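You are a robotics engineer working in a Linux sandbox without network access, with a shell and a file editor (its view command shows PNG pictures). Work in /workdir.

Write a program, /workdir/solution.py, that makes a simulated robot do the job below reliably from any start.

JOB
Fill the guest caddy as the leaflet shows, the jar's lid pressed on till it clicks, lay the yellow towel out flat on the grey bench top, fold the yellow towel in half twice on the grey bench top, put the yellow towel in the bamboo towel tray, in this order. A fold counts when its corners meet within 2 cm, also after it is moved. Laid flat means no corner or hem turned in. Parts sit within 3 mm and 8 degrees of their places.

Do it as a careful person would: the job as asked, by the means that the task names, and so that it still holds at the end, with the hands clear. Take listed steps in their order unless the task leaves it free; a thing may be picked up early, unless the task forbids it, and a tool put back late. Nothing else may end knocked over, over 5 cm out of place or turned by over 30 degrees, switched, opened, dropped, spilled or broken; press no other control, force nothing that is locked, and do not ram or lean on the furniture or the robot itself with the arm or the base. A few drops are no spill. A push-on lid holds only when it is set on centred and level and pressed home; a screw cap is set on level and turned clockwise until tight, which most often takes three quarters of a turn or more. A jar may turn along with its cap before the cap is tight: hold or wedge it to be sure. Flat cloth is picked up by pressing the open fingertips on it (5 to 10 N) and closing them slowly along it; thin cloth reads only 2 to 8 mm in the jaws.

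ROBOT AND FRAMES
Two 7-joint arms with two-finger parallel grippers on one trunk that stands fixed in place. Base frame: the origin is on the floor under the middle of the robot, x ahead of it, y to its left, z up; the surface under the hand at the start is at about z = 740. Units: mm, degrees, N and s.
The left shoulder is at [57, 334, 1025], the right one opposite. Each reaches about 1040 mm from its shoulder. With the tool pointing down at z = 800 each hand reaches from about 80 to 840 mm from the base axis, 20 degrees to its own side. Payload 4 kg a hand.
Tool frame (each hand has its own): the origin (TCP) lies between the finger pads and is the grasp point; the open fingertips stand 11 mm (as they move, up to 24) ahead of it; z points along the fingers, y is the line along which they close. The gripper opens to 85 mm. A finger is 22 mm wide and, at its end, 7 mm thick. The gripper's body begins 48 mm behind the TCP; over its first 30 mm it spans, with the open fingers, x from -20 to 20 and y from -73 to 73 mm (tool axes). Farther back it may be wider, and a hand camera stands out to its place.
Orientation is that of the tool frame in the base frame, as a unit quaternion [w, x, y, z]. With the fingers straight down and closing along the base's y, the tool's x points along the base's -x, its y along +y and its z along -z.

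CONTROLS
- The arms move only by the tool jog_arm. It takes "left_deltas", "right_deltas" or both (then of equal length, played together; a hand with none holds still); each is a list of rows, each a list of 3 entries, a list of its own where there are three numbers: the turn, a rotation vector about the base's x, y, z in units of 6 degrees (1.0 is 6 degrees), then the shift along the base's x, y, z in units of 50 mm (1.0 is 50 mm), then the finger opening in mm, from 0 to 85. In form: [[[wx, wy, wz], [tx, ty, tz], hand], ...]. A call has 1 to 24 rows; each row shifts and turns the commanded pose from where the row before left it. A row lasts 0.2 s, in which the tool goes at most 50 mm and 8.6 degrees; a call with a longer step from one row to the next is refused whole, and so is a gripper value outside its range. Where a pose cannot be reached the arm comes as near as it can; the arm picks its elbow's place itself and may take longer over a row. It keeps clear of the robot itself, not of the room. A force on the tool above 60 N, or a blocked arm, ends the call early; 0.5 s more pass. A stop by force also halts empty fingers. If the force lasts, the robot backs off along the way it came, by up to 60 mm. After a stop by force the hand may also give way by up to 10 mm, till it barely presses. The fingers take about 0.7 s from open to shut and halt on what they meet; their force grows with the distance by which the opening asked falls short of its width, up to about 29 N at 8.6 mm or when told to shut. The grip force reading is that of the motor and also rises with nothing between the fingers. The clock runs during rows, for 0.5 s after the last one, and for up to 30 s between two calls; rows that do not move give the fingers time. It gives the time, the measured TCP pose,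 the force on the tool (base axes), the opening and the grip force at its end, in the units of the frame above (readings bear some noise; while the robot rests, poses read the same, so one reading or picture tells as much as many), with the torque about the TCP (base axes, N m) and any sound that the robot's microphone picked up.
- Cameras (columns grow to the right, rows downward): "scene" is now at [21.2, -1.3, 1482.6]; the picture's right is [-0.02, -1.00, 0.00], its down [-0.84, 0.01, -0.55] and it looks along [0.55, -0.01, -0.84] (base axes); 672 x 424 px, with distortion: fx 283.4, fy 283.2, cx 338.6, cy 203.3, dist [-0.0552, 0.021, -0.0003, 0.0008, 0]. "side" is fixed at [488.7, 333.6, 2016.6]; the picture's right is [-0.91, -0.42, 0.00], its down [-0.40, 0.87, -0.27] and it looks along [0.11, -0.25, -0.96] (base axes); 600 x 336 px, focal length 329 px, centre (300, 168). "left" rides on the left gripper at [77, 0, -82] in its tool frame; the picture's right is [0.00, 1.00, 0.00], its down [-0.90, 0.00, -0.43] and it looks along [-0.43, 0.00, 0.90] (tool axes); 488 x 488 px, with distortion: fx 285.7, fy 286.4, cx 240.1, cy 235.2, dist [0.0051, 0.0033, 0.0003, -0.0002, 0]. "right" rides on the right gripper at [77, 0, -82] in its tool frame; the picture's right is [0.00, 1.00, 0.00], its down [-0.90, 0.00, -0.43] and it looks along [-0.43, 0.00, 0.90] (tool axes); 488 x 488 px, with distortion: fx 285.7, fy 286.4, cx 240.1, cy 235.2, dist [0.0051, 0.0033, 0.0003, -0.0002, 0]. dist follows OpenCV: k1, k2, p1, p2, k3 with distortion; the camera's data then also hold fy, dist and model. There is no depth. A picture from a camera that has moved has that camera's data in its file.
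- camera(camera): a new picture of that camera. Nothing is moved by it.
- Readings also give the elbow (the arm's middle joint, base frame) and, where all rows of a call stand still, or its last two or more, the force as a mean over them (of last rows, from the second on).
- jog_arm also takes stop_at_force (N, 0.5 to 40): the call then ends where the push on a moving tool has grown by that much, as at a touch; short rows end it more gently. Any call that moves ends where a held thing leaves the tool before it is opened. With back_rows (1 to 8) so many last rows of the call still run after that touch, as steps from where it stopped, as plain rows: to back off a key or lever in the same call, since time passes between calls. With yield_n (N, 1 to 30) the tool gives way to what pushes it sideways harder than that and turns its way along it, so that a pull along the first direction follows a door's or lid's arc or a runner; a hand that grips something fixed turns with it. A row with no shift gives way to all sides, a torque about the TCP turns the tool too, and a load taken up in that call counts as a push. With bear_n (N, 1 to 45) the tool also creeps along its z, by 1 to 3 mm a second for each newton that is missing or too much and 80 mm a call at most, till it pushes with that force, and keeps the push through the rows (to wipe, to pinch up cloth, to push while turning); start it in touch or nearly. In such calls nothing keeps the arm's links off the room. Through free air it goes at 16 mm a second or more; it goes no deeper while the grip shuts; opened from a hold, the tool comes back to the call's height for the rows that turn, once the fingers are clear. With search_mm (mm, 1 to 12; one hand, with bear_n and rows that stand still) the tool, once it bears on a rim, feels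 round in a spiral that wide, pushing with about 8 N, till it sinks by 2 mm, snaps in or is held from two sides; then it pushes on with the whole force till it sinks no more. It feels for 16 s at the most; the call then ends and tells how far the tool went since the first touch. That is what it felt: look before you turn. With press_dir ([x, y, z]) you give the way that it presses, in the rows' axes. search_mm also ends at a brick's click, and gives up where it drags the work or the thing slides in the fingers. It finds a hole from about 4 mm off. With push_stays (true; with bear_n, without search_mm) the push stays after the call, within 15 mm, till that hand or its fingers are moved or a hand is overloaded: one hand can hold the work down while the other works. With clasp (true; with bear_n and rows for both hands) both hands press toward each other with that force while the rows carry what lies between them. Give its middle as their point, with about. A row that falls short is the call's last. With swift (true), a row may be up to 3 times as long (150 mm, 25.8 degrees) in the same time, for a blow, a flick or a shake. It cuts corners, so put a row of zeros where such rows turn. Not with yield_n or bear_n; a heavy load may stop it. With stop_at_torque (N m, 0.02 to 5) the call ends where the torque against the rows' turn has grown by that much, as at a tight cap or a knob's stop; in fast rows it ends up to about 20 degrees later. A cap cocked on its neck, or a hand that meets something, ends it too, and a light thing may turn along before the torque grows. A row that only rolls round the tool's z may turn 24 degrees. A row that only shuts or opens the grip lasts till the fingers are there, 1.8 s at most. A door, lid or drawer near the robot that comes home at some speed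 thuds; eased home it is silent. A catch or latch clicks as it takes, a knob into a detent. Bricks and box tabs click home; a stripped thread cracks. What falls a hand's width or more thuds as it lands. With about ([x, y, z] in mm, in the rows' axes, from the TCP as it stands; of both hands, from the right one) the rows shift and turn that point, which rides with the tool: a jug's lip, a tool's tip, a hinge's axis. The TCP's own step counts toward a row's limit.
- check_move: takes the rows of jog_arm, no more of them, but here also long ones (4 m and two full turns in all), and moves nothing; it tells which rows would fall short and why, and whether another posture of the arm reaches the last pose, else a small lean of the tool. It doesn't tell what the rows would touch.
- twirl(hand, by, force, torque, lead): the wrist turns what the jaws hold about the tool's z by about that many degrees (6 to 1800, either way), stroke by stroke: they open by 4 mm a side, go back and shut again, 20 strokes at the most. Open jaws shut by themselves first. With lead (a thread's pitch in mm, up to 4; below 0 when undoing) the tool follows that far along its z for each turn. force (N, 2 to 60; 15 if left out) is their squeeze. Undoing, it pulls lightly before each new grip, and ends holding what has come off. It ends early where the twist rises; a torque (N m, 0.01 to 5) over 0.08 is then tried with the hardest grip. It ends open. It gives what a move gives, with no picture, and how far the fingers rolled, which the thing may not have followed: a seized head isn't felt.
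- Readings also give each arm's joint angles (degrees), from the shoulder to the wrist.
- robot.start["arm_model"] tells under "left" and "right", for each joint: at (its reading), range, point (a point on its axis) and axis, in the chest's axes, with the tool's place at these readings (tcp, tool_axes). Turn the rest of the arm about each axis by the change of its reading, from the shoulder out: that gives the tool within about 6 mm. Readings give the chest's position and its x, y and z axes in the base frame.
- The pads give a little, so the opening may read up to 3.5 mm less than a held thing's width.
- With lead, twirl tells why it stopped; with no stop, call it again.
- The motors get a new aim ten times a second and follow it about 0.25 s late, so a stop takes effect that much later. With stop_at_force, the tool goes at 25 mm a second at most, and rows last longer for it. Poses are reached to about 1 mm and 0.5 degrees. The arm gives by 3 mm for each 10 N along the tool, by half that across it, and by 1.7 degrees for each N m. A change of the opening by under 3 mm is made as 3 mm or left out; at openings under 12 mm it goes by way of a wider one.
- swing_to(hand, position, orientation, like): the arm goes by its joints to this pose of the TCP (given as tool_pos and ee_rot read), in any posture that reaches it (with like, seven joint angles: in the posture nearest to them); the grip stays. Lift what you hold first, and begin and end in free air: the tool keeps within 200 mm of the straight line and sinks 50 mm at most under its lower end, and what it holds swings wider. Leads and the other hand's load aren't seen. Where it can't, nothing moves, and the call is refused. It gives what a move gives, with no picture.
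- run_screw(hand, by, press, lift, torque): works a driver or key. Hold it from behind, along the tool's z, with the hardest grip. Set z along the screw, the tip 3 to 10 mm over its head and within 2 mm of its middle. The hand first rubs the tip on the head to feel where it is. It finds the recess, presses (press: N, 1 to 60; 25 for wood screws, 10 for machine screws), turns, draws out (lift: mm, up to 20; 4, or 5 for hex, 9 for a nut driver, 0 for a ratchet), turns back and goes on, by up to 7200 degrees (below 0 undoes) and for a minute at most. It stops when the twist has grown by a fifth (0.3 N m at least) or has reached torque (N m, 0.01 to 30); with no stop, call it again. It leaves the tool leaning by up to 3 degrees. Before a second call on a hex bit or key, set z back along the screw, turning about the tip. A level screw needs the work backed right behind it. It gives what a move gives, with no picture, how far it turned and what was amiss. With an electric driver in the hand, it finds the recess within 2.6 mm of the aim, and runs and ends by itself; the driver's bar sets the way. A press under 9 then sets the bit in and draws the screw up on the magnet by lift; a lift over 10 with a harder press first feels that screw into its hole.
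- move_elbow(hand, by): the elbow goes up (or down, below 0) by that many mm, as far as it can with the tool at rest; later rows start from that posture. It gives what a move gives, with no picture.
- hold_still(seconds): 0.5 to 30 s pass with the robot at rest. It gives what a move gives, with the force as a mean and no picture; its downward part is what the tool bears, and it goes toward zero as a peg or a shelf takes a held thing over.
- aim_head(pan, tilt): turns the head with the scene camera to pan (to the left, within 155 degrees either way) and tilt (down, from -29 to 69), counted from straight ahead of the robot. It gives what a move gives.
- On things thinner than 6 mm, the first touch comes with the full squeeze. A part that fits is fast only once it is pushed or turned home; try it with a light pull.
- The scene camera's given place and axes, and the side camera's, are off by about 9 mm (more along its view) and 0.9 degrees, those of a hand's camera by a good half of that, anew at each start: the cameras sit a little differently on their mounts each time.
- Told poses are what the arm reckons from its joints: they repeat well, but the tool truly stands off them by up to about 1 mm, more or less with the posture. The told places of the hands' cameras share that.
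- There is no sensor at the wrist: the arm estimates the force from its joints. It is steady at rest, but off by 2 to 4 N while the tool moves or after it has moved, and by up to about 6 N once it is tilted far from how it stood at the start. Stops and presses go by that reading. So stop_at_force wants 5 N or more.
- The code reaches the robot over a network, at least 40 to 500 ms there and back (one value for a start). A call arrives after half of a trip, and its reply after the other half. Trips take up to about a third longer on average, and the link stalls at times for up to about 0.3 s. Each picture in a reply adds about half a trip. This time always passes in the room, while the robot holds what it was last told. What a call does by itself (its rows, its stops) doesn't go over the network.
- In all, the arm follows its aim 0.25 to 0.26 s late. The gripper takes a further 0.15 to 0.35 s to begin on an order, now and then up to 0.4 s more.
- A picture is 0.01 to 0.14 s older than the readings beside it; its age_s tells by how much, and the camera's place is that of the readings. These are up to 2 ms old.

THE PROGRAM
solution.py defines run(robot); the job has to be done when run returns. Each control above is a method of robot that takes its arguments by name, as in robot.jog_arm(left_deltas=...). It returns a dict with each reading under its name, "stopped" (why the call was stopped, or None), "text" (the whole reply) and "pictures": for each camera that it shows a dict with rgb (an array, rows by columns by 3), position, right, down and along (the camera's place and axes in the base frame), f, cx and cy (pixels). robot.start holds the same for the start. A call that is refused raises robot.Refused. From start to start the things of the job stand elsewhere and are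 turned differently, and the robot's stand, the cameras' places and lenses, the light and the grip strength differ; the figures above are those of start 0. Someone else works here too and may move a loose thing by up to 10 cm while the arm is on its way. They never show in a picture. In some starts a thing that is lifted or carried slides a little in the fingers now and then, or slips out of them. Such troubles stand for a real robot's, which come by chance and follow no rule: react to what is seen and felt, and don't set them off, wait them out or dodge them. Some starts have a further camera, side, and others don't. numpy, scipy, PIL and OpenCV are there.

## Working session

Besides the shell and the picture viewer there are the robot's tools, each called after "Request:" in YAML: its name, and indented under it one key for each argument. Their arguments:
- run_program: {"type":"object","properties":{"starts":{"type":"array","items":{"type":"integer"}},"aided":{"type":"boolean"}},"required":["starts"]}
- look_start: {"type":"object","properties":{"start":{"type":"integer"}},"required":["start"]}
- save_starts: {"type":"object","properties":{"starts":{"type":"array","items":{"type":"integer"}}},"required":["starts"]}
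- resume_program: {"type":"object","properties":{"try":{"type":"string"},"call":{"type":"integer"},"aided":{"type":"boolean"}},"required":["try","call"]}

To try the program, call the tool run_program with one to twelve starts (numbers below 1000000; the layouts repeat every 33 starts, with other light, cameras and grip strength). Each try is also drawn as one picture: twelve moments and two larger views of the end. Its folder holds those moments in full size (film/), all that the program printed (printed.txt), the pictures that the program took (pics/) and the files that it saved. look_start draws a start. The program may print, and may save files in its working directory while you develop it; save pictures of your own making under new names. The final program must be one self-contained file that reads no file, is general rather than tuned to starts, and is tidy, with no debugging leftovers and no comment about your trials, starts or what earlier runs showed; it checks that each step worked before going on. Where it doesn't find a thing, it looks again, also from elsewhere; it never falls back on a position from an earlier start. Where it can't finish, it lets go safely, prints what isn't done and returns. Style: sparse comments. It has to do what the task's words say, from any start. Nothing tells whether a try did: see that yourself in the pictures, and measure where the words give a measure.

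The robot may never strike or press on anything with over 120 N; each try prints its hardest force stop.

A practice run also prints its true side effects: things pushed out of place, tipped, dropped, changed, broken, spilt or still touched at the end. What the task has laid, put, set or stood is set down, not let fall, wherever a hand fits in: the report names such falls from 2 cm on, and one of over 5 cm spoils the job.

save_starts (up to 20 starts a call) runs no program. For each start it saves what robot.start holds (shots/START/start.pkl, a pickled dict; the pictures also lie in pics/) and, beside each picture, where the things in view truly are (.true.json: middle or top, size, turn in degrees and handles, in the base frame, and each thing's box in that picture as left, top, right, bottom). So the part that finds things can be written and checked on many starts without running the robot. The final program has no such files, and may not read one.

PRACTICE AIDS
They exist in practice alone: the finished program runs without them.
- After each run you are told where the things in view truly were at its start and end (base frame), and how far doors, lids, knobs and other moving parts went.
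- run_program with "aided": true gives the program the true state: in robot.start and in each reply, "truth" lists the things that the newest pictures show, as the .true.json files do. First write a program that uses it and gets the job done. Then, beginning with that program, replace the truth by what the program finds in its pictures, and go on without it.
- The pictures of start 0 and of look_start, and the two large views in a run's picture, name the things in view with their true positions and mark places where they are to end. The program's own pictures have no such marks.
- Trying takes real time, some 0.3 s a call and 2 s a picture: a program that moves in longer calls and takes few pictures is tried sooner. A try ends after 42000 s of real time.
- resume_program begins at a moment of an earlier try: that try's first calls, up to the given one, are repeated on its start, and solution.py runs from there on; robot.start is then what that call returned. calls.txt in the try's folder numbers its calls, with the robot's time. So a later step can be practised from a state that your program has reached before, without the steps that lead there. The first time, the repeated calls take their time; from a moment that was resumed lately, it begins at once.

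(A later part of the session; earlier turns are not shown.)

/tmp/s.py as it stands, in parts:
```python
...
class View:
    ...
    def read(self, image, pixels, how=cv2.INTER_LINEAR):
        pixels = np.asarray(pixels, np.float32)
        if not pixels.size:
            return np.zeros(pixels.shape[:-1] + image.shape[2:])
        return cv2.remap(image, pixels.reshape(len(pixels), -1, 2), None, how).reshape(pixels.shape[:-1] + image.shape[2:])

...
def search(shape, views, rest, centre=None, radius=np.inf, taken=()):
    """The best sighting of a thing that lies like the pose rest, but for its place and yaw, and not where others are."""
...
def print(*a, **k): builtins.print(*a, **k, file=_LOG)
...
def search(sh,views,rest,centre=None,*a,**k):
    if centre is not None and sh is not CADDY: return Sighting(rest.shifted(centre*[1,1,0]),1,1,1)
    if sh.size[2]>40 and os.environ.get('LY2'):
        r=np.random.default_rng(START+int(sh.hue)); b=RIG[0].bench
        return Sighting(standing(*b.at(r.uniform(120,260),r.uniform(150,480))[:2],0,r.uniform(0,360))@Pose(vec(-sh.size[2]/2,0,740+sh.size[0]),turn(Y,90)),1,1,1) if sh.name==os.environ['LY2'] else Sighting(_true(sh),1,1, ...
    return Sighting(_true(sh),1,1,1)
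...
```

Request:
run_program:
  starts: [165,166,167,170,176,177,179,181,182,186,193,197]
  aided: true

```text
start 165: the program ran to its end; ended at 431 s after 146 calls; force stops 0; side effects: none; picture: runs/054_start165/film.png
truly, at the start (base frame, mm): walnut guest caddy middle [597.0, 142.0, 753.0], turned -128.0 degrees; green shampoo bottle middle [738.0, 417.0, 786.0], turned -87.0 degrees; yellow conditioner bottle middle [733.0, 507.0, 786.0], turned -87.0 degrees; blue shower gel bottle middle [740.0, 372.0, 786.0], turned -87.0 degrees; pink body milk bottle middle [735.0, 462.0, 786.0], turned -87.0 degrees; cotton pad jar middle [667.0, 501.0, 769.0], turned -173.0 degrees; white tumbler middle [669.0, 388.0, 785.0], turned -87.0 degrees; guest soap dish middle [532.0, 464.0, 754.0], turned -87.0 degrees; lavender soap bar middle [597.0, 475.0, 758.0], turned -87.0 degrees; wooden jar lid middle [599.0, 385.0, 754.0], turned -87.0 degrees; yellow towel middle [638.0, -74.0, 762.0], its own corners [[625.0, 11.0, 743.0], [557.0, -100.0, 752.0], [550.0, -215.0, 747.0], [670.0, 14.0, 776.0]], 25% lying open; grey bench top top [600.0, -10.0, 740.0], turned -90.0 degrees; bamboo towel tray top [630.0, -450.0, 746.0], turned -90.0 degrees; cream toiletries tray middle [632.0, 432.0, 746.0], turned -87.0 degrees
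truly, at the end (base frame, mm): walnut guest caddy middle [597.0, 142.0, 753.0], turned -128.0 degrees; green shampoo bottle middle [738.0, 417.0, 786.0], turned -87.0 degrees; yellow conditioner bottle middle [733.0, 507.0, 786.0], turned -87.0 degrees; blue shower gel bottle middle [740.0, 372.0, 786.0], turned -87.0 degrees; pink body milk bottle middle [735.0, 462.0, 786.0], turned -87.0 degrees; cotton pad jar middle [667.0, 501.0, 769.0], turned -173.0 degrees; white tumbler middle [669.0, 388.0, 785.0], turned -87.0 degrees; guest soap dish middle [532.0, 464.0, 754.0], turned -87.0 degrees; lavender soap bar middle [597.0, 475.0, 758.0], turned -87.0 degrees; wooden jar lid middle [599.0, 385.0, 754.0], turned -87.0 degrees; yellow towel middle [437.0, -175.0, 743.0], its own corners [[640.0, -30.0, 743.0], [626.0, -329.0, 743.0], [247.0, -316.0, 744.0], [244.0, -29.0, 743.0]], 98% lying open; grey bench top top [600.0, -10.0, 740.0], turned -90.0 degrees; bamboo towel tray top [630.0, -450.0, 746.0], turned -90.0 degrees; bamboo towel tray middle [630.0, -450.0, 754.0], turned -90.0 degrees; guest caddy leaflet middle [891.0, 176.0, 873.0], turned -90.0 degrees
^^^^
  File "solution.py", line 2081, in _logged
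    if r.get('time_s', 0) > CAP: raise RuntimeError('time cap')
                                 ^^^^^^^^^^^^^^^^^^^^^^^^^^^^^^
RuntimeError: time cap

start 166: the program ran to its end; ended at 423 s after 210 calls; force stops 0; side effects: none; picture: runs/054_start166/film.png
truly, at the start (base frame, mm): walnut guest caddy middle [639.0, 139.0, 753.0], turned 8.0 degrees; green shampoo bottle middle [730.0, 423.0, 786.0], turned -87.0 degrees; yellow conditioner bottle middle [725.0, 513.0, 786.0], turned -87.0 degrees; blue shower gel bottle middle [732.0, 378.0, 786.0], turned -87.0 degrees; pink body milk bottle middle [727.0, 468.0, 786.0], turned -87.0 degrees; cotton pad jar middle [656.0, 489.0, 769.0], turned -87.0 degrees; white tumbler middle [661.0, 394.0, 785.0], turned -87.0 degrees; guest soap dish middle [524.0, 470.0, 754.0], turned -87.0 degrees; lavender soap bar middle [589.0, 481.0, 758.0], turned -87.0 degrees; wooden jar lid middle [591.0, 391.0, 754.0], turned -87.0 degrees; yellow towel middle [624.0, -106.0, 762.0], its own corners [[634.0, 0.0, 743.0], [542.0, -96.0, 749.0], [490.0, -200.0, 747.0], [690.0, -43.0, 762.0]], 26% lying open; grey bench top top [600.0, -10.0, 740.0], turned -90.0 degrees; bamboo towel tray top [630.0, -450.0, 746.0], turned -90.0 degrees; cream toiletries tray middle [624.0, 437.0, 746.0], turned -87.0 degrees; bamboo towel tray middle [630.0, -450.0, 754.0], turned -90.0 degrees
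truly, at the end (base frame, mm): walnut guest caddy middle [639.0, 139.0, 753.0], turned 8.0 degrees; green shampoo bottle middle [730.0, 423.0, 786.0], turned -87.0 degrees; yellow conditioner bottle middle [725.0, 513.0, 786.0], turned -87.0 degrees; blue shower gel bottle middle [732.0, 378.0, 786.0], turned -87.0 degrees; pink body milk bottle middle [727.0, 468.0, 786.0], turned -87.0 degrees; cotton pad jar middle [656.0, 489.0, 769.0], turned -87.0 degrees; white tumbler middle [661.0, 394.0, 785.0], turned -87.0 degrees; guest soap dish middle [524.0, 470.0, 754.0], turned -87.0 degrees; lavender soap bar middle [589.0, 481.0, 758.0], turned -87.0 degrees; wooden jar lid middle [591.0, 391.0, 754.0], turned -87.0 degrees; yellow towel middle [418.0, -169.0, 750.0], its own corners [[352.0, -12.0, 743.0], [314.0, -308.0, 743.0], [356.0, -301.0, 749.0], [393.0, -6.0, 745.0]], 41% lying open; grey bench top top [600.0, -10.0, 740.0], turned -90.0 degrees; bamboo towel tray top [630.0, -450.0, 746.0], turned -90.0 degrees; cream toiletries tray middle [624.0, 437.0, 746.0], turned -87.0 degrees

start 167: the program ran to its end; ended at 356 s after 187 calls; force stops 0; side effects: none; picture: runs/054_start167/film.png
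truly, at the start (base frame, mm): walnut guest caddy middle [603.0, 138.0, 753.0], turned -1.0 degrees; green shampoo bottle middle [726.0, 401.0, 786.0], turned -94.0 degrees; yellow conditioner bottle middle [732.0, 491.0, 786.0], turned -94.0 degrees; blue shower gel bottle middle [723.0, 357.0, 786.0], turned -94.0 degrees; pink body milk bottle middle [729.0, 446.0, 786.0], turned -94.0 degrees; cotton pad jar middle [661.0, 476.0, 769.0], turned -94.0 degrees; white tumbler middle [655.0, 381.0, 785.0], turned -94.0 degrees; guest soap dish middle [528.0, 473.0, 754.0], turned -94.0 degrees; lavender soap bar middle [594.0, 475.0, 758.0], turned -94.0 degrees; wooden jar lid middle [585.0, 386.0, 754.0], turned -94.0 degrees; yellow towel middle [726.0, -122.0, 761.0], its own corners [[673.0, -24.0, 748.0], [654.0, -162.0, 756.0], [656.0, -275.0, 746.0], [750.0, -48.0, 758.0]], 26% lying open; grey bench top top [600.0, -10.0, 740.0], turned -90.0 degrees; bamboo towel tray top [630.0, -450.0, 746.0], turned -90.0 degrees; cream toiletries tray middle [623.0, 428.0, 746.0], turned -94.0 degrees
truly, at the end (base frame, mm): walnut guest caddy middle [603.0, 138.0, 753.0], turned -1.0 degrees; green shampoo bottle middle [726.0, 401.0, 786.0], turned -94.0 degrees; yellow conditioner bottle middle [732.0, 491.0, 786.0], turned -94.0 degrees; blue shower gel bottle middle [723.0, 357.0, 786.0], turned -94.0 degrees; pink body milk bottle middle [729.0, 446.0, 786.0], turned -94.0 degrees; cotton pad jar middle [661.0, 476.0, 769.0], turned -94.0 degrees; white tumbler middle [655.0, 381.0, 785.0], turned -94.0 degrees; guest soap dish middle [528.0, 473.0, 754.0], turned -94.0 degrees; lavender soap bar middle [594.0, 475.0, 758.0], turned -94.0 degrees; wooden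 jar lid middle [585.0, 386.0, 754.0], turned -94.0 degrees; yellow towel middle [411.0, -172.0, 746.0], its own corners [[342.0, -11.0, 743.0], [300.0, -305.0, 743.0], [303.0, -312.0, 751.0], [332.0, -15.0, 743.0]], 52% lying open; grey bench top top [600.0, -10.0, 740.0], turned -90.0 degrees; bamboo towel tray top [630.0, -450.0, 746.0], turned -90.0 degrees; cream toiletries tray middle [623.0, 428.0, 746.0], turned -94.0 degrees

start 170: the program ran to its end; ended at 417 s after 218 calls; force stops 0; side effects: none; picture: runs/054_start170/film.png
truly, at the start (base frame, mm): walnut guest caddy middle [529.0, 145.0, 753.0], turned -112.0 degrees; green shampoo bottle middle [725.0, 400.0, 786.0], turned -90.0 degrees; yellow conditioner bottle middle [725.0, 490.0, 786.0], turned -90.0 degrees; blue shower gel bottle middle [725.0, 355.0, 786.0], turned -90.0 degrees; pink body milk bottle middle [725.0, 445.0, 786.0], turned -90.0 degrees; cotton pad jar middle [669.0, 443.0, 769.0], turned 75.0 degrees; white tumbler middle [655.0, 375.0, 785.0], turned -90.0 degrees; guest soap dish middle [522.0, 458.0, 754.0], turned -90.0 degrees; lavender soap bar middle [588.0, 465.0, 758.0], turned -90.0 degrees; wooden jar lid middle [585.0, 375.0, 754.0], turned -90.0 degrees; yellow towel middle [615.0, -117.0, 763.0], its own corners [[594.0, 1.0, 743.0], [533.0, -116.0, 754.0], [491.0, -220.0, 746.0], [659.0, -27.0, 766.0]], 26% lying open; grey bench top top [600.0, -10.0, 740.0], turned -90.0 degrees; bamboo towel tray top [630.0, -450.0, 746.0], turned -90.0 degrees; cream toiletries tray middle [620.0, 420.0, 746.0], turned -90.0 degrees; bamboo towel tray middle [630.0, -450.0, 754.0], turned -90.0 degrees
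truly, at the end (base frame, mm): walnut guest caddy middle [529.0, 145.0, 753.0], turned -112.0 degrees; green shampoo bottle middle [725.0, 400.0, 786.0], turned -90.0 degrees; yellow conditioner bottle middle [725.0, 490.0, 786.0], turned -90.0 degrees; blue shower gel bottle middle [725.0, 355.0, 786.0], turned -90.0 degrees; pink body milk bottle middle [725.0, 445.0, 786.0], turned -90.0 degrees; cotton pad jar middle [669.0, 443.0, 769.0], turned 75.0 degrees; white tumbler middle [655.0, 375.0, 785.0], turned -90.0 degrees; guest soap dish middle [522.0, 458.0, 754.0], turned -90.0 degrees; lavender soap bar middle [588.0, 465.0, 758.0], turned -90.0 degrees; wooden jar lid middle [585.0, 375.0, 754.0], turned -90.0 degrees; yellow towel middle [408.0, -172.0, 750.0], its own corners [[344.0, -17.0, 743.0], [307.0, -311.0, 743.0], [347.0, -303.0, 749.0], [397.0, -11.0, 747.0]], 41% lying open; grey bench top top [600.0, -10.0, 740.0], turned -90.0 degrees; bamboo towel tray top [630.0, -450.0, 746.0], turned -90.0 degrees; cream toiletries tray middle [620.0, 420.0, 746.0], turned -90.0 degrees

start 176: the program ran to its end; ended at 348 s after 208 calls; force stops 0; side effects: none; picture: runs/054_start176/film.png
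truly, at the start (base frame, mm): walnut guest caddy middle [614.0, 190.0, 753.0], turned -112.0 degrees; green shampoo bottle middle [730.0, 430.0, 786.0], turned -86.0 degrees; yellow conditioner bottle middle [723.0, 519.0, 786.0], turned -86.0 degrees; blue shower gel bottle middle [733.0, 385.0, 786.0], turned -86.0 degrees; pink body milk bottle middle [727.0, 475.0, 786.0], turned -86.0 degrees; cotton pad jar middle [655.0, 494.0, 769.0], turned -86.0 degrees; white tumbler middle [662.0, 399.0, 785.0], turned -86.0 degrees; guest soap dish middle [523.0, 472.0, 754.0], turned -86.0 degrees; lavender soap bar middle [588.0, 484.0, 758.0], turned -86.0 degrees; wooden jar lid middle [592.0, 394.0, 754.0], turned -86.0 degrees; yellow towel middle [622.0, -98.0, 762.0], its own corners [[636.0, 6.0, 743.0], [538.0, -87.0, 754.0], [489.0, -192.0, 744.0], [680.0, -18.0, 766.0]], 25% lying open; grey bench top top [600.0, -10.0, 740.0], turned -90.0 degrees; bamboo towel tray top [630.0, -450.0, 746.0], turned -90.0 degrees; cream toiletries tray middle [624.0, 442.0, 746.0], turned -86.0 degrees; bamboo towel tray middle [630.0, -450.0, 754.0], turned -90.0 degrees
truly, at the end (base frame, mm): walnut guest caddy middle [614.0, 190.0, 753.0], turned -112.0 degrees; green shampoo bottle middle [730.0, 430.0, 786.0], turned -86.0 degrees; yellow conditioner bottle middle [723.0, 519.0, 786.0], turned -86.0 degrees; blue shower gel bottle middle [733.0, 385.0, 786.0], turned -86.0 degrees; pink body milk bottle middle [727.0, 475.0, 786.0], turned -86.0 degrees; cotton pad jar middle [655.0, 494.0, 769.0], turned -86.0 degrees; white tumbler middle [662.0, 399.0, 785.0], turned -86.0 degrees; guest soap dish middle [523.0, 472.0, 754.0], turned -86.0 degrees;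 lavender soap bar middle [588.0, 484.0, 758.0], turned -86.0 degrees; wooden jar lid middle [592.0, 394.0, 754.0], turned -86.0 degrees; yellow towel middle [414.0, -154.0, 751.0], its own corners [[351.0, 3.0, 743.0], [319.0, -293.0, 744.0], [354.0, -285.0, 749.0], [399.0, 8.0, 747.0]], 39% lying open; grey bench top top [600.0, -10.0, 740.0], turned -90.0 degrees; bamboo towel tray top [630.0, -450.0, 746.0], turned -90.0 degrees; cream toiletries tray middle [624.0, 442.0, 746.0], turned -86.0 degrees

start 177: the program ran to its end; ended at 433 s after 162 calls; force stops 0; side effects: none; picture: runs/054_start177/film.png
truly, at the start (base frame, mm): walnut guest caddy middle [607.0, 97.0, 753.0], turned -125.0 degrees; green shampoo bottle middle [727.0, 360.0, 786.0], turned -88.0 degrees; yellow conditioner bottle middle [724.0, 450.0, 786.0], turned -88.0 degrees; blue shower gel bottle middle [729.0, 315.0, 786.0], turned -88.0 degrees; pink body milk bottle middle [725.0, 405.0, 786.0], turned -88.0 degrees; cotton pad jar middle [654.0, 427.0, 769.0], turned -88.0 degrees; white tumbler middle [658.0, 332.0, 785.0], turned -88.0 degrees; guest soap dish middle [522.0, 410.0, 754.0], turned -88.0 degrees; lavender soap bar middle [588.0, 420.0, 758.0], turned -88.0 degrees; wooden jar lid middle [588.0, 330.0, 754.0], turned -88.0 degrees; yellow towel middle [692.0, -171.0, 763.0], its own corners [[646.0, -72.0, 744.0], [621.0, -200.0, 746.0], [619.0, -315.0, 746.0], [708.0, -84.0, 789.0]], 25% lying open; grey bench top top [600.0, -60.0, 740.0], turned -90.0 degrees; bamboo towel tray top [630.0, -500.0, 746.0], turned -90.0 degrees; cream toiletries tray middle [621.0, 376.0, 746.0], turned -88.0 degrees; bamboo towel tray middle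 [630.0, -500.0, 754.0], turned -90.0 degrees
truly, at the end (base frame, mm): walnut guest caddy middle [607.0, 97.0, 753.0], turned -125.0 degrees; green shampoo bottle middle [727.0, 360.0, 786.0], turned -88.0 degrees; yellow conditioner bottle middle [724.0, 450.0, 786.0], turned -88.0 degrees; blue shower gel bottle middle [729.0, 315.0, 786.0], turned -88.0 degrees; pink body milk bottle middle [725.0, 405.0, 786.0], turned -88.0 degrees; cotton pad jar middle [654.0, 427.0, 769.0], turned -88.0 degrees; white tumbler middle [658.0, 332.0, 785.0], turned -88.0 degrees; guest soap dish middle [522.0, 410.0, 754.0], turned -88.0 degrees; lavender soap bar middle [588.0, 420.0, 758.0], turned -88.0 degrees; wooden jar lid middle [588.0, 330.0, 754.0], turned -88.0 degrees; yellow towel middle [334.0, -208.0, 754.0], its own corners [[358.0, -220.0, 743.0], [303.0, 3.0, 746.0], [378.0, -261.0, 743.0], [400.0, -273.0, 759.0]], 43% lying open; grey bench top top [600.0, -60.0, 740.0], turned -90.0 degrees; bamboo towel tray top [630.0, -500.0, 746.0], turned -90.0 degrees; cream toiletries tray middle [621.0, 376.0, 746.0], turned -88.0 degrees
^^^^
  File "solution.py", line 2081, in _logged
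    if r.get('time_s', 0) > CAP: raise RuntimeError('time cap')
                                 ^^^^^^^^^^^^^^^^^^^^^^^^^^^^^^
RuntimeError: time cap

start 179: the program ran to its end; ended at 402 s after 193 calls; force stops 0; side effects: none; picture: runs/054_start179/film.png
truly, at the start (base frame, mm): walnut guest caddy middle [599.0, 170.0, 753.0], turned -137.0 degrees; green shampoo bottle middle [736.0, 419.0, 786.0], turned -89.0 degrees; yellow conditioner bottle middle [735.0, 509.0, 786.0], turned -89.0 degrees; blue shower gel bottle middle [736.0, 374.0, 786.0], turned -89.0 degrees; pink body milk bottle middle [735.0, 464.0, 786.0], turned -89.0 degrees; cotton pad jar middle [665.0, 488.0, 769.0], turned -89.0 degrees; white tumbler middle [666.0, 393.0, 785.0], turned -89.0 degrees; guest soap dish middle [532.0, 475.0, 754.0], turned -89.0 degrees; lavender soap bar middle [598.0, 483.0, 758.0], turned -89.0 degrees; wooden jar lid middle [596.0, 393.0, 754.0], turned -89.0 degrees; yellow towel middle [697.0, -124.0, 762.0], its own corners [[684.0, -14.0, 743.0], [605.0, -139.0, 777.0], [582.0, -240.0, 747.0], [763.0, -65.0, 760.0]], 25% lying open; grey bench top top [600.0, -10.0, 740.0], turned -90.0 degrees; bamboo towel tray top [630.0, -450.0, 746.0], turned -90.0 degrees; cream toiletries tray middle [631.0, 438.0, 746.0], turned -89.0 degrees; bamboo towel tray middle [630.0, -450.0, 754.0], turned -90.0 degrees
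truly, at the end (base frame, mm): walnut guest caddy middle [599.0, 170.0, 753.0], turned -137.0 degrees; green shampoo bottle middle [736.0, 419.0, 786.0], turned -89.0 degrees; yellow conditioner bottle middle [735.0, 509.0, 786.0], turned -89.0 degrees; blue shower gel bottle middle [736.0, 374.0, 786.0], turned -89.0 degrees; pink body milk bottle middle [735.0, 464.0, 786.0], turned -89.0 degrees; cotton pad jar middle [665.0, 488.0, 769.0], turned -89.0 degrees; white tumbler middle [666.0, 393.0, 785.0], turned -89.0 degrees; guest soap dish middle [532.0, 475.0, 754.0], turned -89.0 degrees; lavender soap bar middle [598.0, 483.0, 758.0], turned -89.0 degrees; wooden jar lid middle [596.0, 393.0, 754.0], turned -89.0 degrees; yellow towel middle [395.0, -164.0, 746.0], its own corners [[336.0, -1.0, 743.0], [278.0, -294.0, 743.0], [273.0, -291.0, 751.0], [333.0, 1.0, 748.0]], 52% lying open; grey bench top top [600.0, -10.0, 740.0], turned -90.0 degrees; bamboo towel tray top [630.0, -450.0, 746.0], turned -90.0 degrees; cream toiletries tray middle [631.0, 438.0, 746.0], turned -89.0 degrees

start 181: the program ran to its end; ended at 434 s after 185 calls; force stops 0; side effects: none; picture: runs/054_start181/film.png
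truly, at the start (base frame, mm): walnut guest caddy middle [661.0, 36.0, 753.0], turned -7.0 degrees; green shampoo bottle middle [775.0, 300.0, 786.0], turned -90.0 degrees; yellow conditioner bottle middle [775.0, 390.0, 786.0], turned -90.0 degrees; blue shower gel bottle middle [775.0, 255.0, 786.0], turned -90.0 degrees; pink body milk bottle middle [775.0, 345.0, 786.0], turned -90.0 degrees; cotton pad jar middle [705.0, 370.0, 769.0], turned -90.0 degrees; white tumbler middle [705.0, 275.0, 785.0], turned -90.0 degrees; guest soap dish middle [572.0, 358.0, 754.0], turned -90.0 degrees; lavender soap bar middle [638.0, 365.0, 758.0], turned -90.0 degrees; wooden jar lid middle [635.0, 275.0, 754.0], turned -90.0 degrees; yellow towel middle [690.0, -209.0, 761.0], its own corners [[676.0, -97.0, 746.0], [591.0, -193.0, 759.0], [571.0, -324.0, 746.0], [766.0, -149.0, 763.0]], 26% lying open; grey bench top top [650.0, -110.0, 740.0], turned -90.0 degrees; bamboo towel tray top [680.0, -550.0, 746.0], turned -90.0 degrees; cream toiletries tray middle [670.0, 320.0, 746.0], turned -90.0 degrees
truly, at the end (base frame, mm): walnut guest caddy middle [661.0, 36.0, 753.0], turned -7.0 degrees; green shampoo bottle middle [775.0, 300.0, 786.0], turned -90.0 degrees; yellow conditioner bottle middle [775.0, 390.0, 786.0], turned -90.0 degrees; blue shower gel bottle middle [775.0, 255.0, 786.0], turned -90.0 degrees; pink body milk bottle middle [775.0, 345.0, 786.0], turned -90.0 degrees; cotton pad jar middle [705.0, 370.0, 769.0], turned -90.0 degrees; white tumbler middle [705.0, 275.0, 785.0], turned -90.0 degrees; guest soap dish middle [572.0, 358.0, 754.0], turned -90.0 degrees; lavender soap bar middle [638.0, 365.0, 758.0], turned -90.0 degrees; wooden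 jar lid middle [635.0, 275.0, 754.0], turned -90.0 degrees; yellow towel middle [460.0, -277.0, 746.0], its own corners [[400.0, -115.0, 743.0], [343.0, -409.0, 745.0], [341.0, -407.0, 751.0], [389.0, -114.0, 746.0]], 52% lying open; grey bench top top [650.0, -110.0, 740.0], turned -90.0 degrees; bamboo towel tray top [680.0, -550.0, 746.0], turned -90.0 degrees; cream toiletries tray middle [670.0, 320.0, 746.0], turned -90.0 degrees
^^^^
  File "solution.py", line 2081, in _logged
    if r.get('time_s', 0) > CAP: raise RuntimeError('time cap')
                                 ^^^^^^^^^^^^^^^^^^^^^^^^^^^^^^
RuntimeError: time cap

start 182: the program ran to its end; ended at 385 s after 186 calls; force stops 0; side effects: none; picture: runs/054_start182/film.png
truly, at the start (base frame, mm): walnut guest caddy middle [551.0, 49.0, 753.0], turned 47.0 degrees; green shampoo bottle middle [725.0, 300.0, 786.0], turned -90.0 degrees; yellow conditioner bottle middle [725.0, 390.0, 786.0], turned -90.0 degrees; blue shower gel bottle middle [725.0, 255.0, 786.0], turned -90.0 degrees; pink body milk bottle middle [725.0, 345.0, 786.0], turned -90.0 degrees; cotton pad jar middle [653.0, 348.0, 769.0], turned 110.0 degrees; white tumbler middle [655.0, 275.0, 785.0], turned -90.0 degrees; guest soap dish middle [522.0, 358.0, 754.0], turned -90.0 degrees; lavender soap bar middle [588.0, 365.0, 758.0], turned -90.0 degrees; wooden jar lid middle [585.0, 275.0, 754.0], turned -90.0 degrees; yellow towel middle [618.0, -215.0, 763.0], its own corners [[589.0, -106.0, 745.0], [543.0, -225.0, 748.0], [525.0, -352.0, 748.0], [639.0, -129.0, 785.0]], 25% lying open; grey bench top top [600.0, -110.0, 740.0], turned -90.0 degrees; bamboo towel tray top [630.0, -550.0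, 746.0], turned -90.0 degrees; cream toiletries tray middle [620.0, 320.0, 746.0], turned -90.0 degrees
truly, at the end (base frame, mm): walnut guest caddy middle [551.0, 49.0, 753.0], turned 47.0 degrees; green shampoo bottle middle [725.0, 300.0, 786.0], turned -90.0 degrees; yellow conditioner bottle middle [725.0, 390.0, 786.0], turned -90.0 degrees; blue shower gel bottle middle [725.0, 255.0, 786.0], turned -90.0 degrees; pink body milk bottle middle [725.0, 345.0, 786.0], turned -90.0 degrees; cotton pad jar middle [653.0, 348.0, 769.0], turned 110.0 degrees; white tumbler middle [655.0, 275.0, 785.0], turned -90.0 degrees; guest soap dish middle [522.0, 358.0, 754.0], turned -90.0 degrees; lavender soap bar middle [588.0, 365.0, 758.0], turned -90.0 degrees; wooden jar lid middle [585.0, 275.0, 754.0], turned -90.0 degrees; yellow towel middle [414.0, -282.0, 746.0], its own corners [[353.0, -120.0, 743.0], [295.0, -413.0, 743.0], [295.0, -411.0, 749.0], [349.0, -119.0, 756.0]], 52% lying open; grey bench top top [600.0, -110.0, 740.0], turned -90.0 degrees; bamboo towel tray top [638.0, -554.0, 746.0], turned -91.0 degrees; cream toiletries tray middle [620.0, 320.0, 746.0], turned -90.0 degrees

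start 186: the program ran to its end; ended at 407 s after 188 calls; force stops 0; side effects: none; picture: runs/054_start186/film.png
truly, at the start (base frame, mm): walnut guest caddy middle [596.0, 176.0, 753.0], turned 21.0 degrees; green shampoo bottle middle [737.0, 404.0, 786.0], turned -90.0 degrees; yellow conditioner bottle middle [737.0, 494.0, 786.0], turned -90.0 degrees; blue shower gel bottle middle [736.0, 359.0, 786.0], turned -90.0 degrees; pink body milk bottle middle [737.0, 449.0, 786.0], turned -90.0 degrees; cotton pad jar middle [667.0, 474.0, 769.0], turned -90.0 degrees; white tumbler middle [666.0, 379.0, 785.0], turned -90.0 degrees; guest soap dish middle [534.0, 463.0, 754.0], turned -90.0 degrees; lavender soap bar middle [600.0, 470.0, 758.0], turned -90.0 degrees; wooden jar lid middle [596.0, 380.0, 754.0], turned -90.0 degrees; yellow towel middle [635.0, -93.0, 763.0], its own corners [[594.0, 7.0, 745.0], [560.0, -117.0, 746.0], [547.0, -231.0, 747.0], [657.0, -11.0, 796.0]], 26% lying open; grey bench top top [600.0, -10.0, 740.0], turned -90.0 degrees; bamboo towel tray top [630.0, -450.0, 746.0], turned -90.0 degrees; cream toiletries tray middle [632.0, 424.0, 746.0], turned -90.0 degrees; bamboo towel tray middle [630.0, -450.0, 754.0], turned -90.0 degrees; guest caddy leaflet middle [890.0, 190.0, 873.0], turned -90.0 degrees
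truly, at the end (base frame, mm): walnut guest caddy middle [596.0, 176.0, 753.0], turned 21.0 degrees; green shampoo bottle middle [737.0, 404.0, 786.0], turned -90.0 degrees; yellow conditioner bottle middle [737.0, 494.0, 786.0], turned -90.0 degrees; blue shower gel bottle middle [736.0, 359.0, 786.0], turned -90.0 degrees; pink body milk bottle middle [737.0, 449.0, 786.0], turned -90.0 degrees; cotton pad jar middle [667.0, 474.0, 769.0], turned -90.0 degrees; white tumbler middle [666.0, 379.0, 785.0], turned -90.0 degrees; guest soap dish middle [534.0, 463.0, 754.0], turned -90.0 degrees; lavender soap bar middle [600.0, 470.0, 758.0], turned -90.0 degrees; wooden jar lid middle [596.0, 380.0, 754.0], turned -90.0 degrees; yellow towel middle [406.0, -167.0, 746.0], its own corners [[340.0, -8.0, 743.0], [290.0, -299.0, 748.0], [282.0, -287.0, 750.0], [349.0, 2.0, 750.0]], 52% lying open; grey bench top top [600.0, -10.0, 740.0], turned -90.0 degrees; bamboo towel tray top [630.0, -450.0, 746.0], turned -90.0 degrees; cream toiletries tray middle [632.0, 424.0, 746.0], turned -90.0 degrees

start 193: the program ran to its end; ended at 366 s after 190 calls; force stops 0; side effects: none; picture: runs/054_start193/film.png
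truly, at the start (base frame, mm): walnut guest caddy middle [597.0, 126.0, 753.0], turned -162.0 degrees; green shampoo bottle middle [733.0, 356.0, 786.0], turned -94.0 degrees; yellow conditioner bottle middle [739.0, 446.0, 786.0], turned -94.0 degrees; blue shower gel bottle middle [730.0, 311.0, 786.0], turned -94.0 degrees; pink body milk bottle middle [736.0, 401.0, 786.0], turned -94.0 degrees; cotton pad jar middle [668.0, 431.0, 769.0], turned -94.0 degrees; white tumbler middle [661.0, 336.0, 785.0], turned -94.0 degrees; guest soap dish middle [535.0, 429.0, 754.0], turned -94.0 degrees; lavender soap bar middle [601.0, 431.0, 758.0], turned -94.0 degrees; wooden jar lid middle [591.0, 342.0, 754.0], turned -94.0 degrees; yellow towel middle [642.0, -145.0, 762.0], its own corners [[629.0, -34.0, 743.0], [558.0, -147.0, 747.0], [532.0, -267.0, 747.0], [682.0, -56.0, 778.0]], 26% lying open; grey bench top top [600.0, -60.0, 740.0], turned -90.0 degrees; bamboo towel tray top [630.0, -500.0, 746.0], turned -90.0 degrees; cream toiletries tray middle [630.0, 384.0, 746.0], turned -94.0 degrees
truly, at the end (base frame, mm): walnut guest caddy middle [597.0, 126.0, 753.0], turned -162.0 degrees; green shampoo bottle middle [733.0, 356.0, 786.0], turned -94.0 degrees; yellow conditioner bottle middle [739.0, 446.0, 786.0], turned -94.0 degrees; blue shower gel bottle middle [730.0, 311.0, 786.0], turned -94.0 degrees; pink body milk bottle middle [736.0, 401.0, 786.0], turned -94.0 degrees; cotton pad jar middle [668.0, 431.0, 769.0], turned -94.0 degrees; white tumbler middle [661.0, 336.0, 785.0], turned -94.0 degrees; guest soap dish middle [535.0, 429.0, 754.0], turned -94.0 degrees; lavender soap bar middle [601.0, 431.0, 758.0], turned -94.0 degrees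; wooden jar lid middle [591.0, 342.0, 754.0], turned -94.0 degrees; yellow towel middle [398.0, -216.0, 746.0], its own corners [[336.0, -54.0, 743.0], [283.0, -345.0, 743.0], [274.0, -344.0, 750.0], [334.0, -53.0, 749.0]], 52% lying open; grey bench top top [600.0, -60.0, 740.0], turned -90.0 degrees; bamboo towel tray top [630.0, -500.0, 746.0], turned -90.0 degrees; cream toiletries tray middle [630.0, 384.0, 746.0], turned -94.0 degrees

start 197: the program ran to its end; ended at 410 s after 209 calls; force stops 0; side effects: none; picture: runs/054_start197/film.png
truly, at the start (base frame, mm): walnut guest caddy middle [568.0, 220.0, 753.0], turned 15.0 degrees; green shampoo bottle middle [722.0, 507.0, 786.0], turned -92.0 degrees; yellow conditioner bottle middle [725.0, 597.0, 786.0], turned -92.0 degrees; blue shower gel bottle middle [721.0, 462.0, 786.0], turned -92.0 degrees; pink body milk bottle middle [724.0, 552.0, 786.0], turned -92.0 degrees; cotton pad jar middle [654.0, 579.0, 769.0], turned -92.0 degrees; white tumbler middle [652.0, 484.0, 785.0], turned -92.0 degrees; guest soap dish middle [521.0, 571.0, 754.0], turned -92.0 degrees; lavender soap bar middle [587.0, 576.0, 758.0], turned -92.0 degrees; wooden jar lid middle [582.0, 486.0, 754.0], turned -92.0 degrees; yellow towel middle [644.0, 2.0, 763.0], its own corners [[642.0, 108.0, 743.0], [565.0, 6.0, 752.0], [513.0, -101.0, 745.0], [714.0, 50.0, 767.0]], 25% lying open; grey bench top top [600.0, 90.0, 740.0], turned -90.0 degrees; bamboo towel tray top [630.0, -350.0, 746.0], turned -90.0 degrees; cream toiletries tray middle [618.0, 530.0, 746.0], turned -92.0 degrees
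truly, at the end (base frame, mm): walnut guest caddy middle [568.0, 220.0, 753.0], turned 15.0 degrees; green shampoo bottle middle [722.0, 507.0, 786.0], turned -92.0 degrees; yellow conditioner bottle middle [725.0, 597.0, 786.0], turned -92.0 degrees; blue shower gel bottle middle [721.0, 462.0, 786.0], turned -92.0 degrees; pink body milk bottle middle [724.0, 552.0, 786.0], turned -92.0 degrees; cotton pad jar middle [654.0, 579.0, 769.0], turned -92.0 degrees; white tumbler middle [652.0, 484.0, 785.0], turned -92.0 degrees; guest soap dish middle [521.0, 571.0, 754.0], turned -92.0 degrees; lavender soap bar middle [587.0, 576.0, 758.0], turned -92.0 degrees; wooden jar lid middle [582.0, 486.0, 754.0], turned -92.0 degrees; yellow towel middle [412.0, -86.0, 750.0], its own corners [[341.0, 70.0, 748.0], [310.0, -224.0, 743.0], [345.0, -215.0, 749.0], [386.0, 78.0, 748.0]], 43% lying open; grey bench top top [600.0, 90.0, 740.0], turned -90.0 degrees; bamboo towel tray top [630.0, -350.0, 746.0], turned -90.0 degrees; cream toiletries tray middle [618.0, 530.0, 746.0], turned -92.0 degrees
```

```bash
cd /workdir; cat > dev/lay.py <<'EOF'
import sys,glob,re,numpy as np,collections
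T=collections.OrderedDict(); names=[]
for d in sorted(glob.glob(f'/workdir/runs/{sys.argv[1]}_start*')):
    log=open(d+'/log.txt').read(); s=d.split('start')[-1]
    if 'FACE' not in log or (sys.argv[2:] and s not in sys.argv[2:]): continue
    names.append(s+re.search(r'FACE (\w+)',log)[1]); seen=collections.Counter()
    for m in re.finditer(r'LAY (\S+) \| (.*?) \|',log):
        seen[m[1]]+=1; v=np.array(m[2].split(),float)
        T.setdefault(m[1]+"'"*(seen[m[1]]-1),{})[names[-1]]=v
print(' '*16,*['%-12s'%n for n in names])
for k,r in T.items():
    if k.startswith(('foot','back')): continue
    a=np.array(list(r.values())); e=(a[:,1]+a[:,4])/2
    print('%-16s'%k[:22],*['%+3.0f%+3.0f%+4.0f  '%(r[n][0],r[n][3],(r[n][1]+r[n][4])/2) if n in r else ' '*12 for n in names],'| %+.0f %+.0f %+.0f ~%.0f'%(np.median(a[:,0]),np.median(a[:,3]),np.median(e),e.std()))
EOF
python3 dev/lay.py 054 165 167 177 179 181 182 186 193; python3 dev/lay.py 054 166 170 176 197
```

```text
                 167cw        179cw        181cw        182cw        186cw        193cw       
hang             -16-24  -4   -15-13  +4    -3 -2  +0   -34-14  +0   -32 -6  +7   -13-10  -4   | -16 -12 +0 ~4
{}               -15 +6  -5    -8 -8  +4   -10 +2  +0    -3 -9  +2    +2-17  +8    -1 +7  -3   | -6 -3 +1 ~4
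{span:4}         -16 +7  -4    -6 -6  +2   -13 +2  -1    -3 +3  -2    +8 -2  +9    -3 +7  -4   | -4 +2 -1 ~4
{tl:30,tr:30}     -7 -6  +4   -14-17  +4   -16-20  +4    -7 -3  +4   -12-19 +10    -2 -2  +2   | -10 -12 +4 ~2
{tl:30,tr:80}     -7 -0  +1   -12 -8  +2   -14 -4  +2    -5 +2  -0   -20 -7  +6    -4 +4  -1   | -10 -2 +1 ~2
{tl:0,tr:80}     -10 +4  -1   -12 -5  -0   -13 -6  +1    -9 +5  -2   -19 -3  +4   -13 +4  -4   | -12 +0 -1 ~3
{lat:60}          -8 +1  +0    -3 -8  +4    -7 -6  +4    -2 -4  +3    +7-17 +16   -12-17  +3   | -5 -7 +3 ~5
{lat:-60}        -35-42  -2    -3 -6  +0    -9 +3  +1   -11 +5  -3    +6 -6 +10   -18 -2  -4   | -10 -4 -1 ~5
{line:22}         -2-41  +2    -2-11  +2    +8-10 +10    +5-24  +3   +15-20 +12    +2 +3  +2   | +4 -16 +3 ~4
{line:-22}       -35 +6  -3   -38 -8  +3   -24 +7  -2   -10 +5  +2   -10 -6  +4   -29 +1  +0   | -26 +3 +1 ~3
{yaw:25}          -5 +7  -2    -1 -8  +2    +5 +6  +5    +1 +5  +2   +12 -9 +10    +3 +3  +0   | +2 +4 +2 ~4
{yaw:-25}         -9 +0  -0   -10 -5  +2   -12 -2  +4   -15 -5  +2    -0 -5  +8    -5 -4  +2   | -10 -4 +2 ~3
{roll:14}         -7 +8  -6    -1 -4  +1    -6 -9  +0    -4 +6  -0    +5-13  +9    -2+10  -4   | -3 +1 -0 ~5
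{roll:-14}        -7 +4  -2    -6 -3  +2   -14 -4  +4   -14 +6  +3    -7 -5 +10    -0 +2  +2   | -7 -0 +3 ~4
{span:-16}       -16 +3  -8    -4-18  +2   -13-11  -1    -5 -3  -2    +3 -9  +8    -7-11  -2   | -6 -10 -2 ~5
{}'              -11 +4  -6    -3 -6  +1   -10 -2  +0    -5 -2  +2    +8-10 +11    -2 -9  +0   | -4 -4 +1 ~5
down              -9 +4  -6    -3 -5  +0   -10 -2  +0    -4 -0  +1    +7-10 +10    -2 -9  +0   | -4 -4 +0 ~5
free              -9 +4  -6    -3 -5  +2   -11 -2  +0    -4 -0  +1    +7-10 +10    -2 -9  +0   | -4 -4 +1 ~5
                 166cw        170cw        176cw        197cw       
hang             -11-17  +4   -12-12  +2   -15-10  +2   -13-25  +6   | -12 -14 +3 ~1
{xb:40,e:0,t:0,r:0} +44+37  +4   +47+42  +4   +37+50  +4   +37+41  +6   | +40 +42 +4 ~1
{xb:40,e:14,t:0,r:0} +34+40  +8   +42+38  +8   +50+40  +7   +41+33 +10   | +42 +39 +8 ~1
{xb:20,e:14,t:0,r:0} +38+26 +10   +43+27  +8   +34+25  +9   +46+24 +10   | +40 +26 +10 ~1
{xb:60,e:14,t:0,r:0} +51+49  +7   +56+52  +6   +41+41  +6   +53+42  +8   | +52 +46 +7 ~1
{xb:40,e:14,t:0,r:-4} +49+43 +10   +54+42 +10   +50+38 +10   +59+37 +10   | +52 +40 +10 ~0
{xb:60,e:14,t:30,r:0} +50+28  +6   +47+37  +9   +51+32  +5   +43+26  +9   | +48 +30 +8 ~2
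{xb:20,e:14,t:-25,r:0} +19+29 +10   +39+36 +11   +20+23  +8   +28+18 +12   | +24 +26 +10 ~1
{xb:40,e:-14,t:0,r:0} +35+46  +3   +43+42  +6   +35+43  +2   +35+49  +6   | +35 +44 +4 ~2
{xb:40,e:14,t:0,r:0}' +41+42 +12   +52+40 +12   +48+35 +10   +44+34 +13   | +46 +38 +12 ~1
down             +40+41 +11   +52+39 +12   +47+35 +10   +44+35 +13   | +46 +37 +12 ~1
open             +40+41 +12   +52+39 +13   +47+34 +11   +44+34 +13   | +46 +36 +12 ~1
free             +40+41 +12   +52+39 +13   +47+34 +11   +44+34 +13   | +46 +36 +12 ~1
```

```bash
cd /workdir; ls dev; wc -l dev/p*.py; ls runs | tail -15
```

```text
base0.py
build.sh
c.sh
cal0.npy
cal1.npy
dev_common.py
exp.py
fake15.py
fake3.py
fake30.py
fake40.py
fake42.py
fake8.py
folds.py
g.sh
geo0.py
kin0.py
last.py
lay.py
lg.sh
mock.py
mockall.sh
mont.py
none.py
off.py
old2_p50.py
old3_p50.py
old4_p50.py
old4_p55.py
old5_p10.py
old5_p50.py
old5_p55.py
old6_p30.py
old6_p35.py
old6_p55.py
old_p50.py
ov.py
p10_core.py
p20_vision.py
p25_bench.py
p30_parts.py
p35_caddy.py
p40_outline.py
p50_cloth.py
p55_towel.py
p90_main.py
pick.py
prof.py
s.sh
sheet.py
strip.py
t1.py
t10.py
t11.py
t12.py
t13.py
t14.py
t15.py
t2.py
t20.py
t3.py
t4.py
t5.py
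t6.py
t7.py
t8.py
t9.py
tl.py
x1.py
x10.py
x11.py
x12.py
x13.py
x14.py
x15.py
x16.py
x17.py
x18.py
x19.py
x2.py
x20.py
x21.py
x22.py
x23.py
x24.py
x25.py
x3.py
x30.py
x4.py
x40.py
x41.py
x42.py
x43.py
x44.py
x45.py
x46.py
x5.py
x6.py
x7.py
x8.py
x9.py
xl.py
xlib.py
   507 dev/p10_core.py
   144 dev/p20_vision.py
    21 dev/p25_bench.py
   261 dev/p30_parts.py
   428 dev/p35_caddy.py
   130 dev/p40_outline.py
   187 dev/p50_cloth.py
   357 dev/p55_towel.py
     8 dev/p90_main.py
    17 dev/pick.py
     6 dev/prof.py
  2066 total
051_start11
052_start11
053_start11
054_start165
054_start166
054_start167
054_start170
054_start176
054_start177
054_start179
054_start181
054_start182
054_start186
054_start193
054_start197
```

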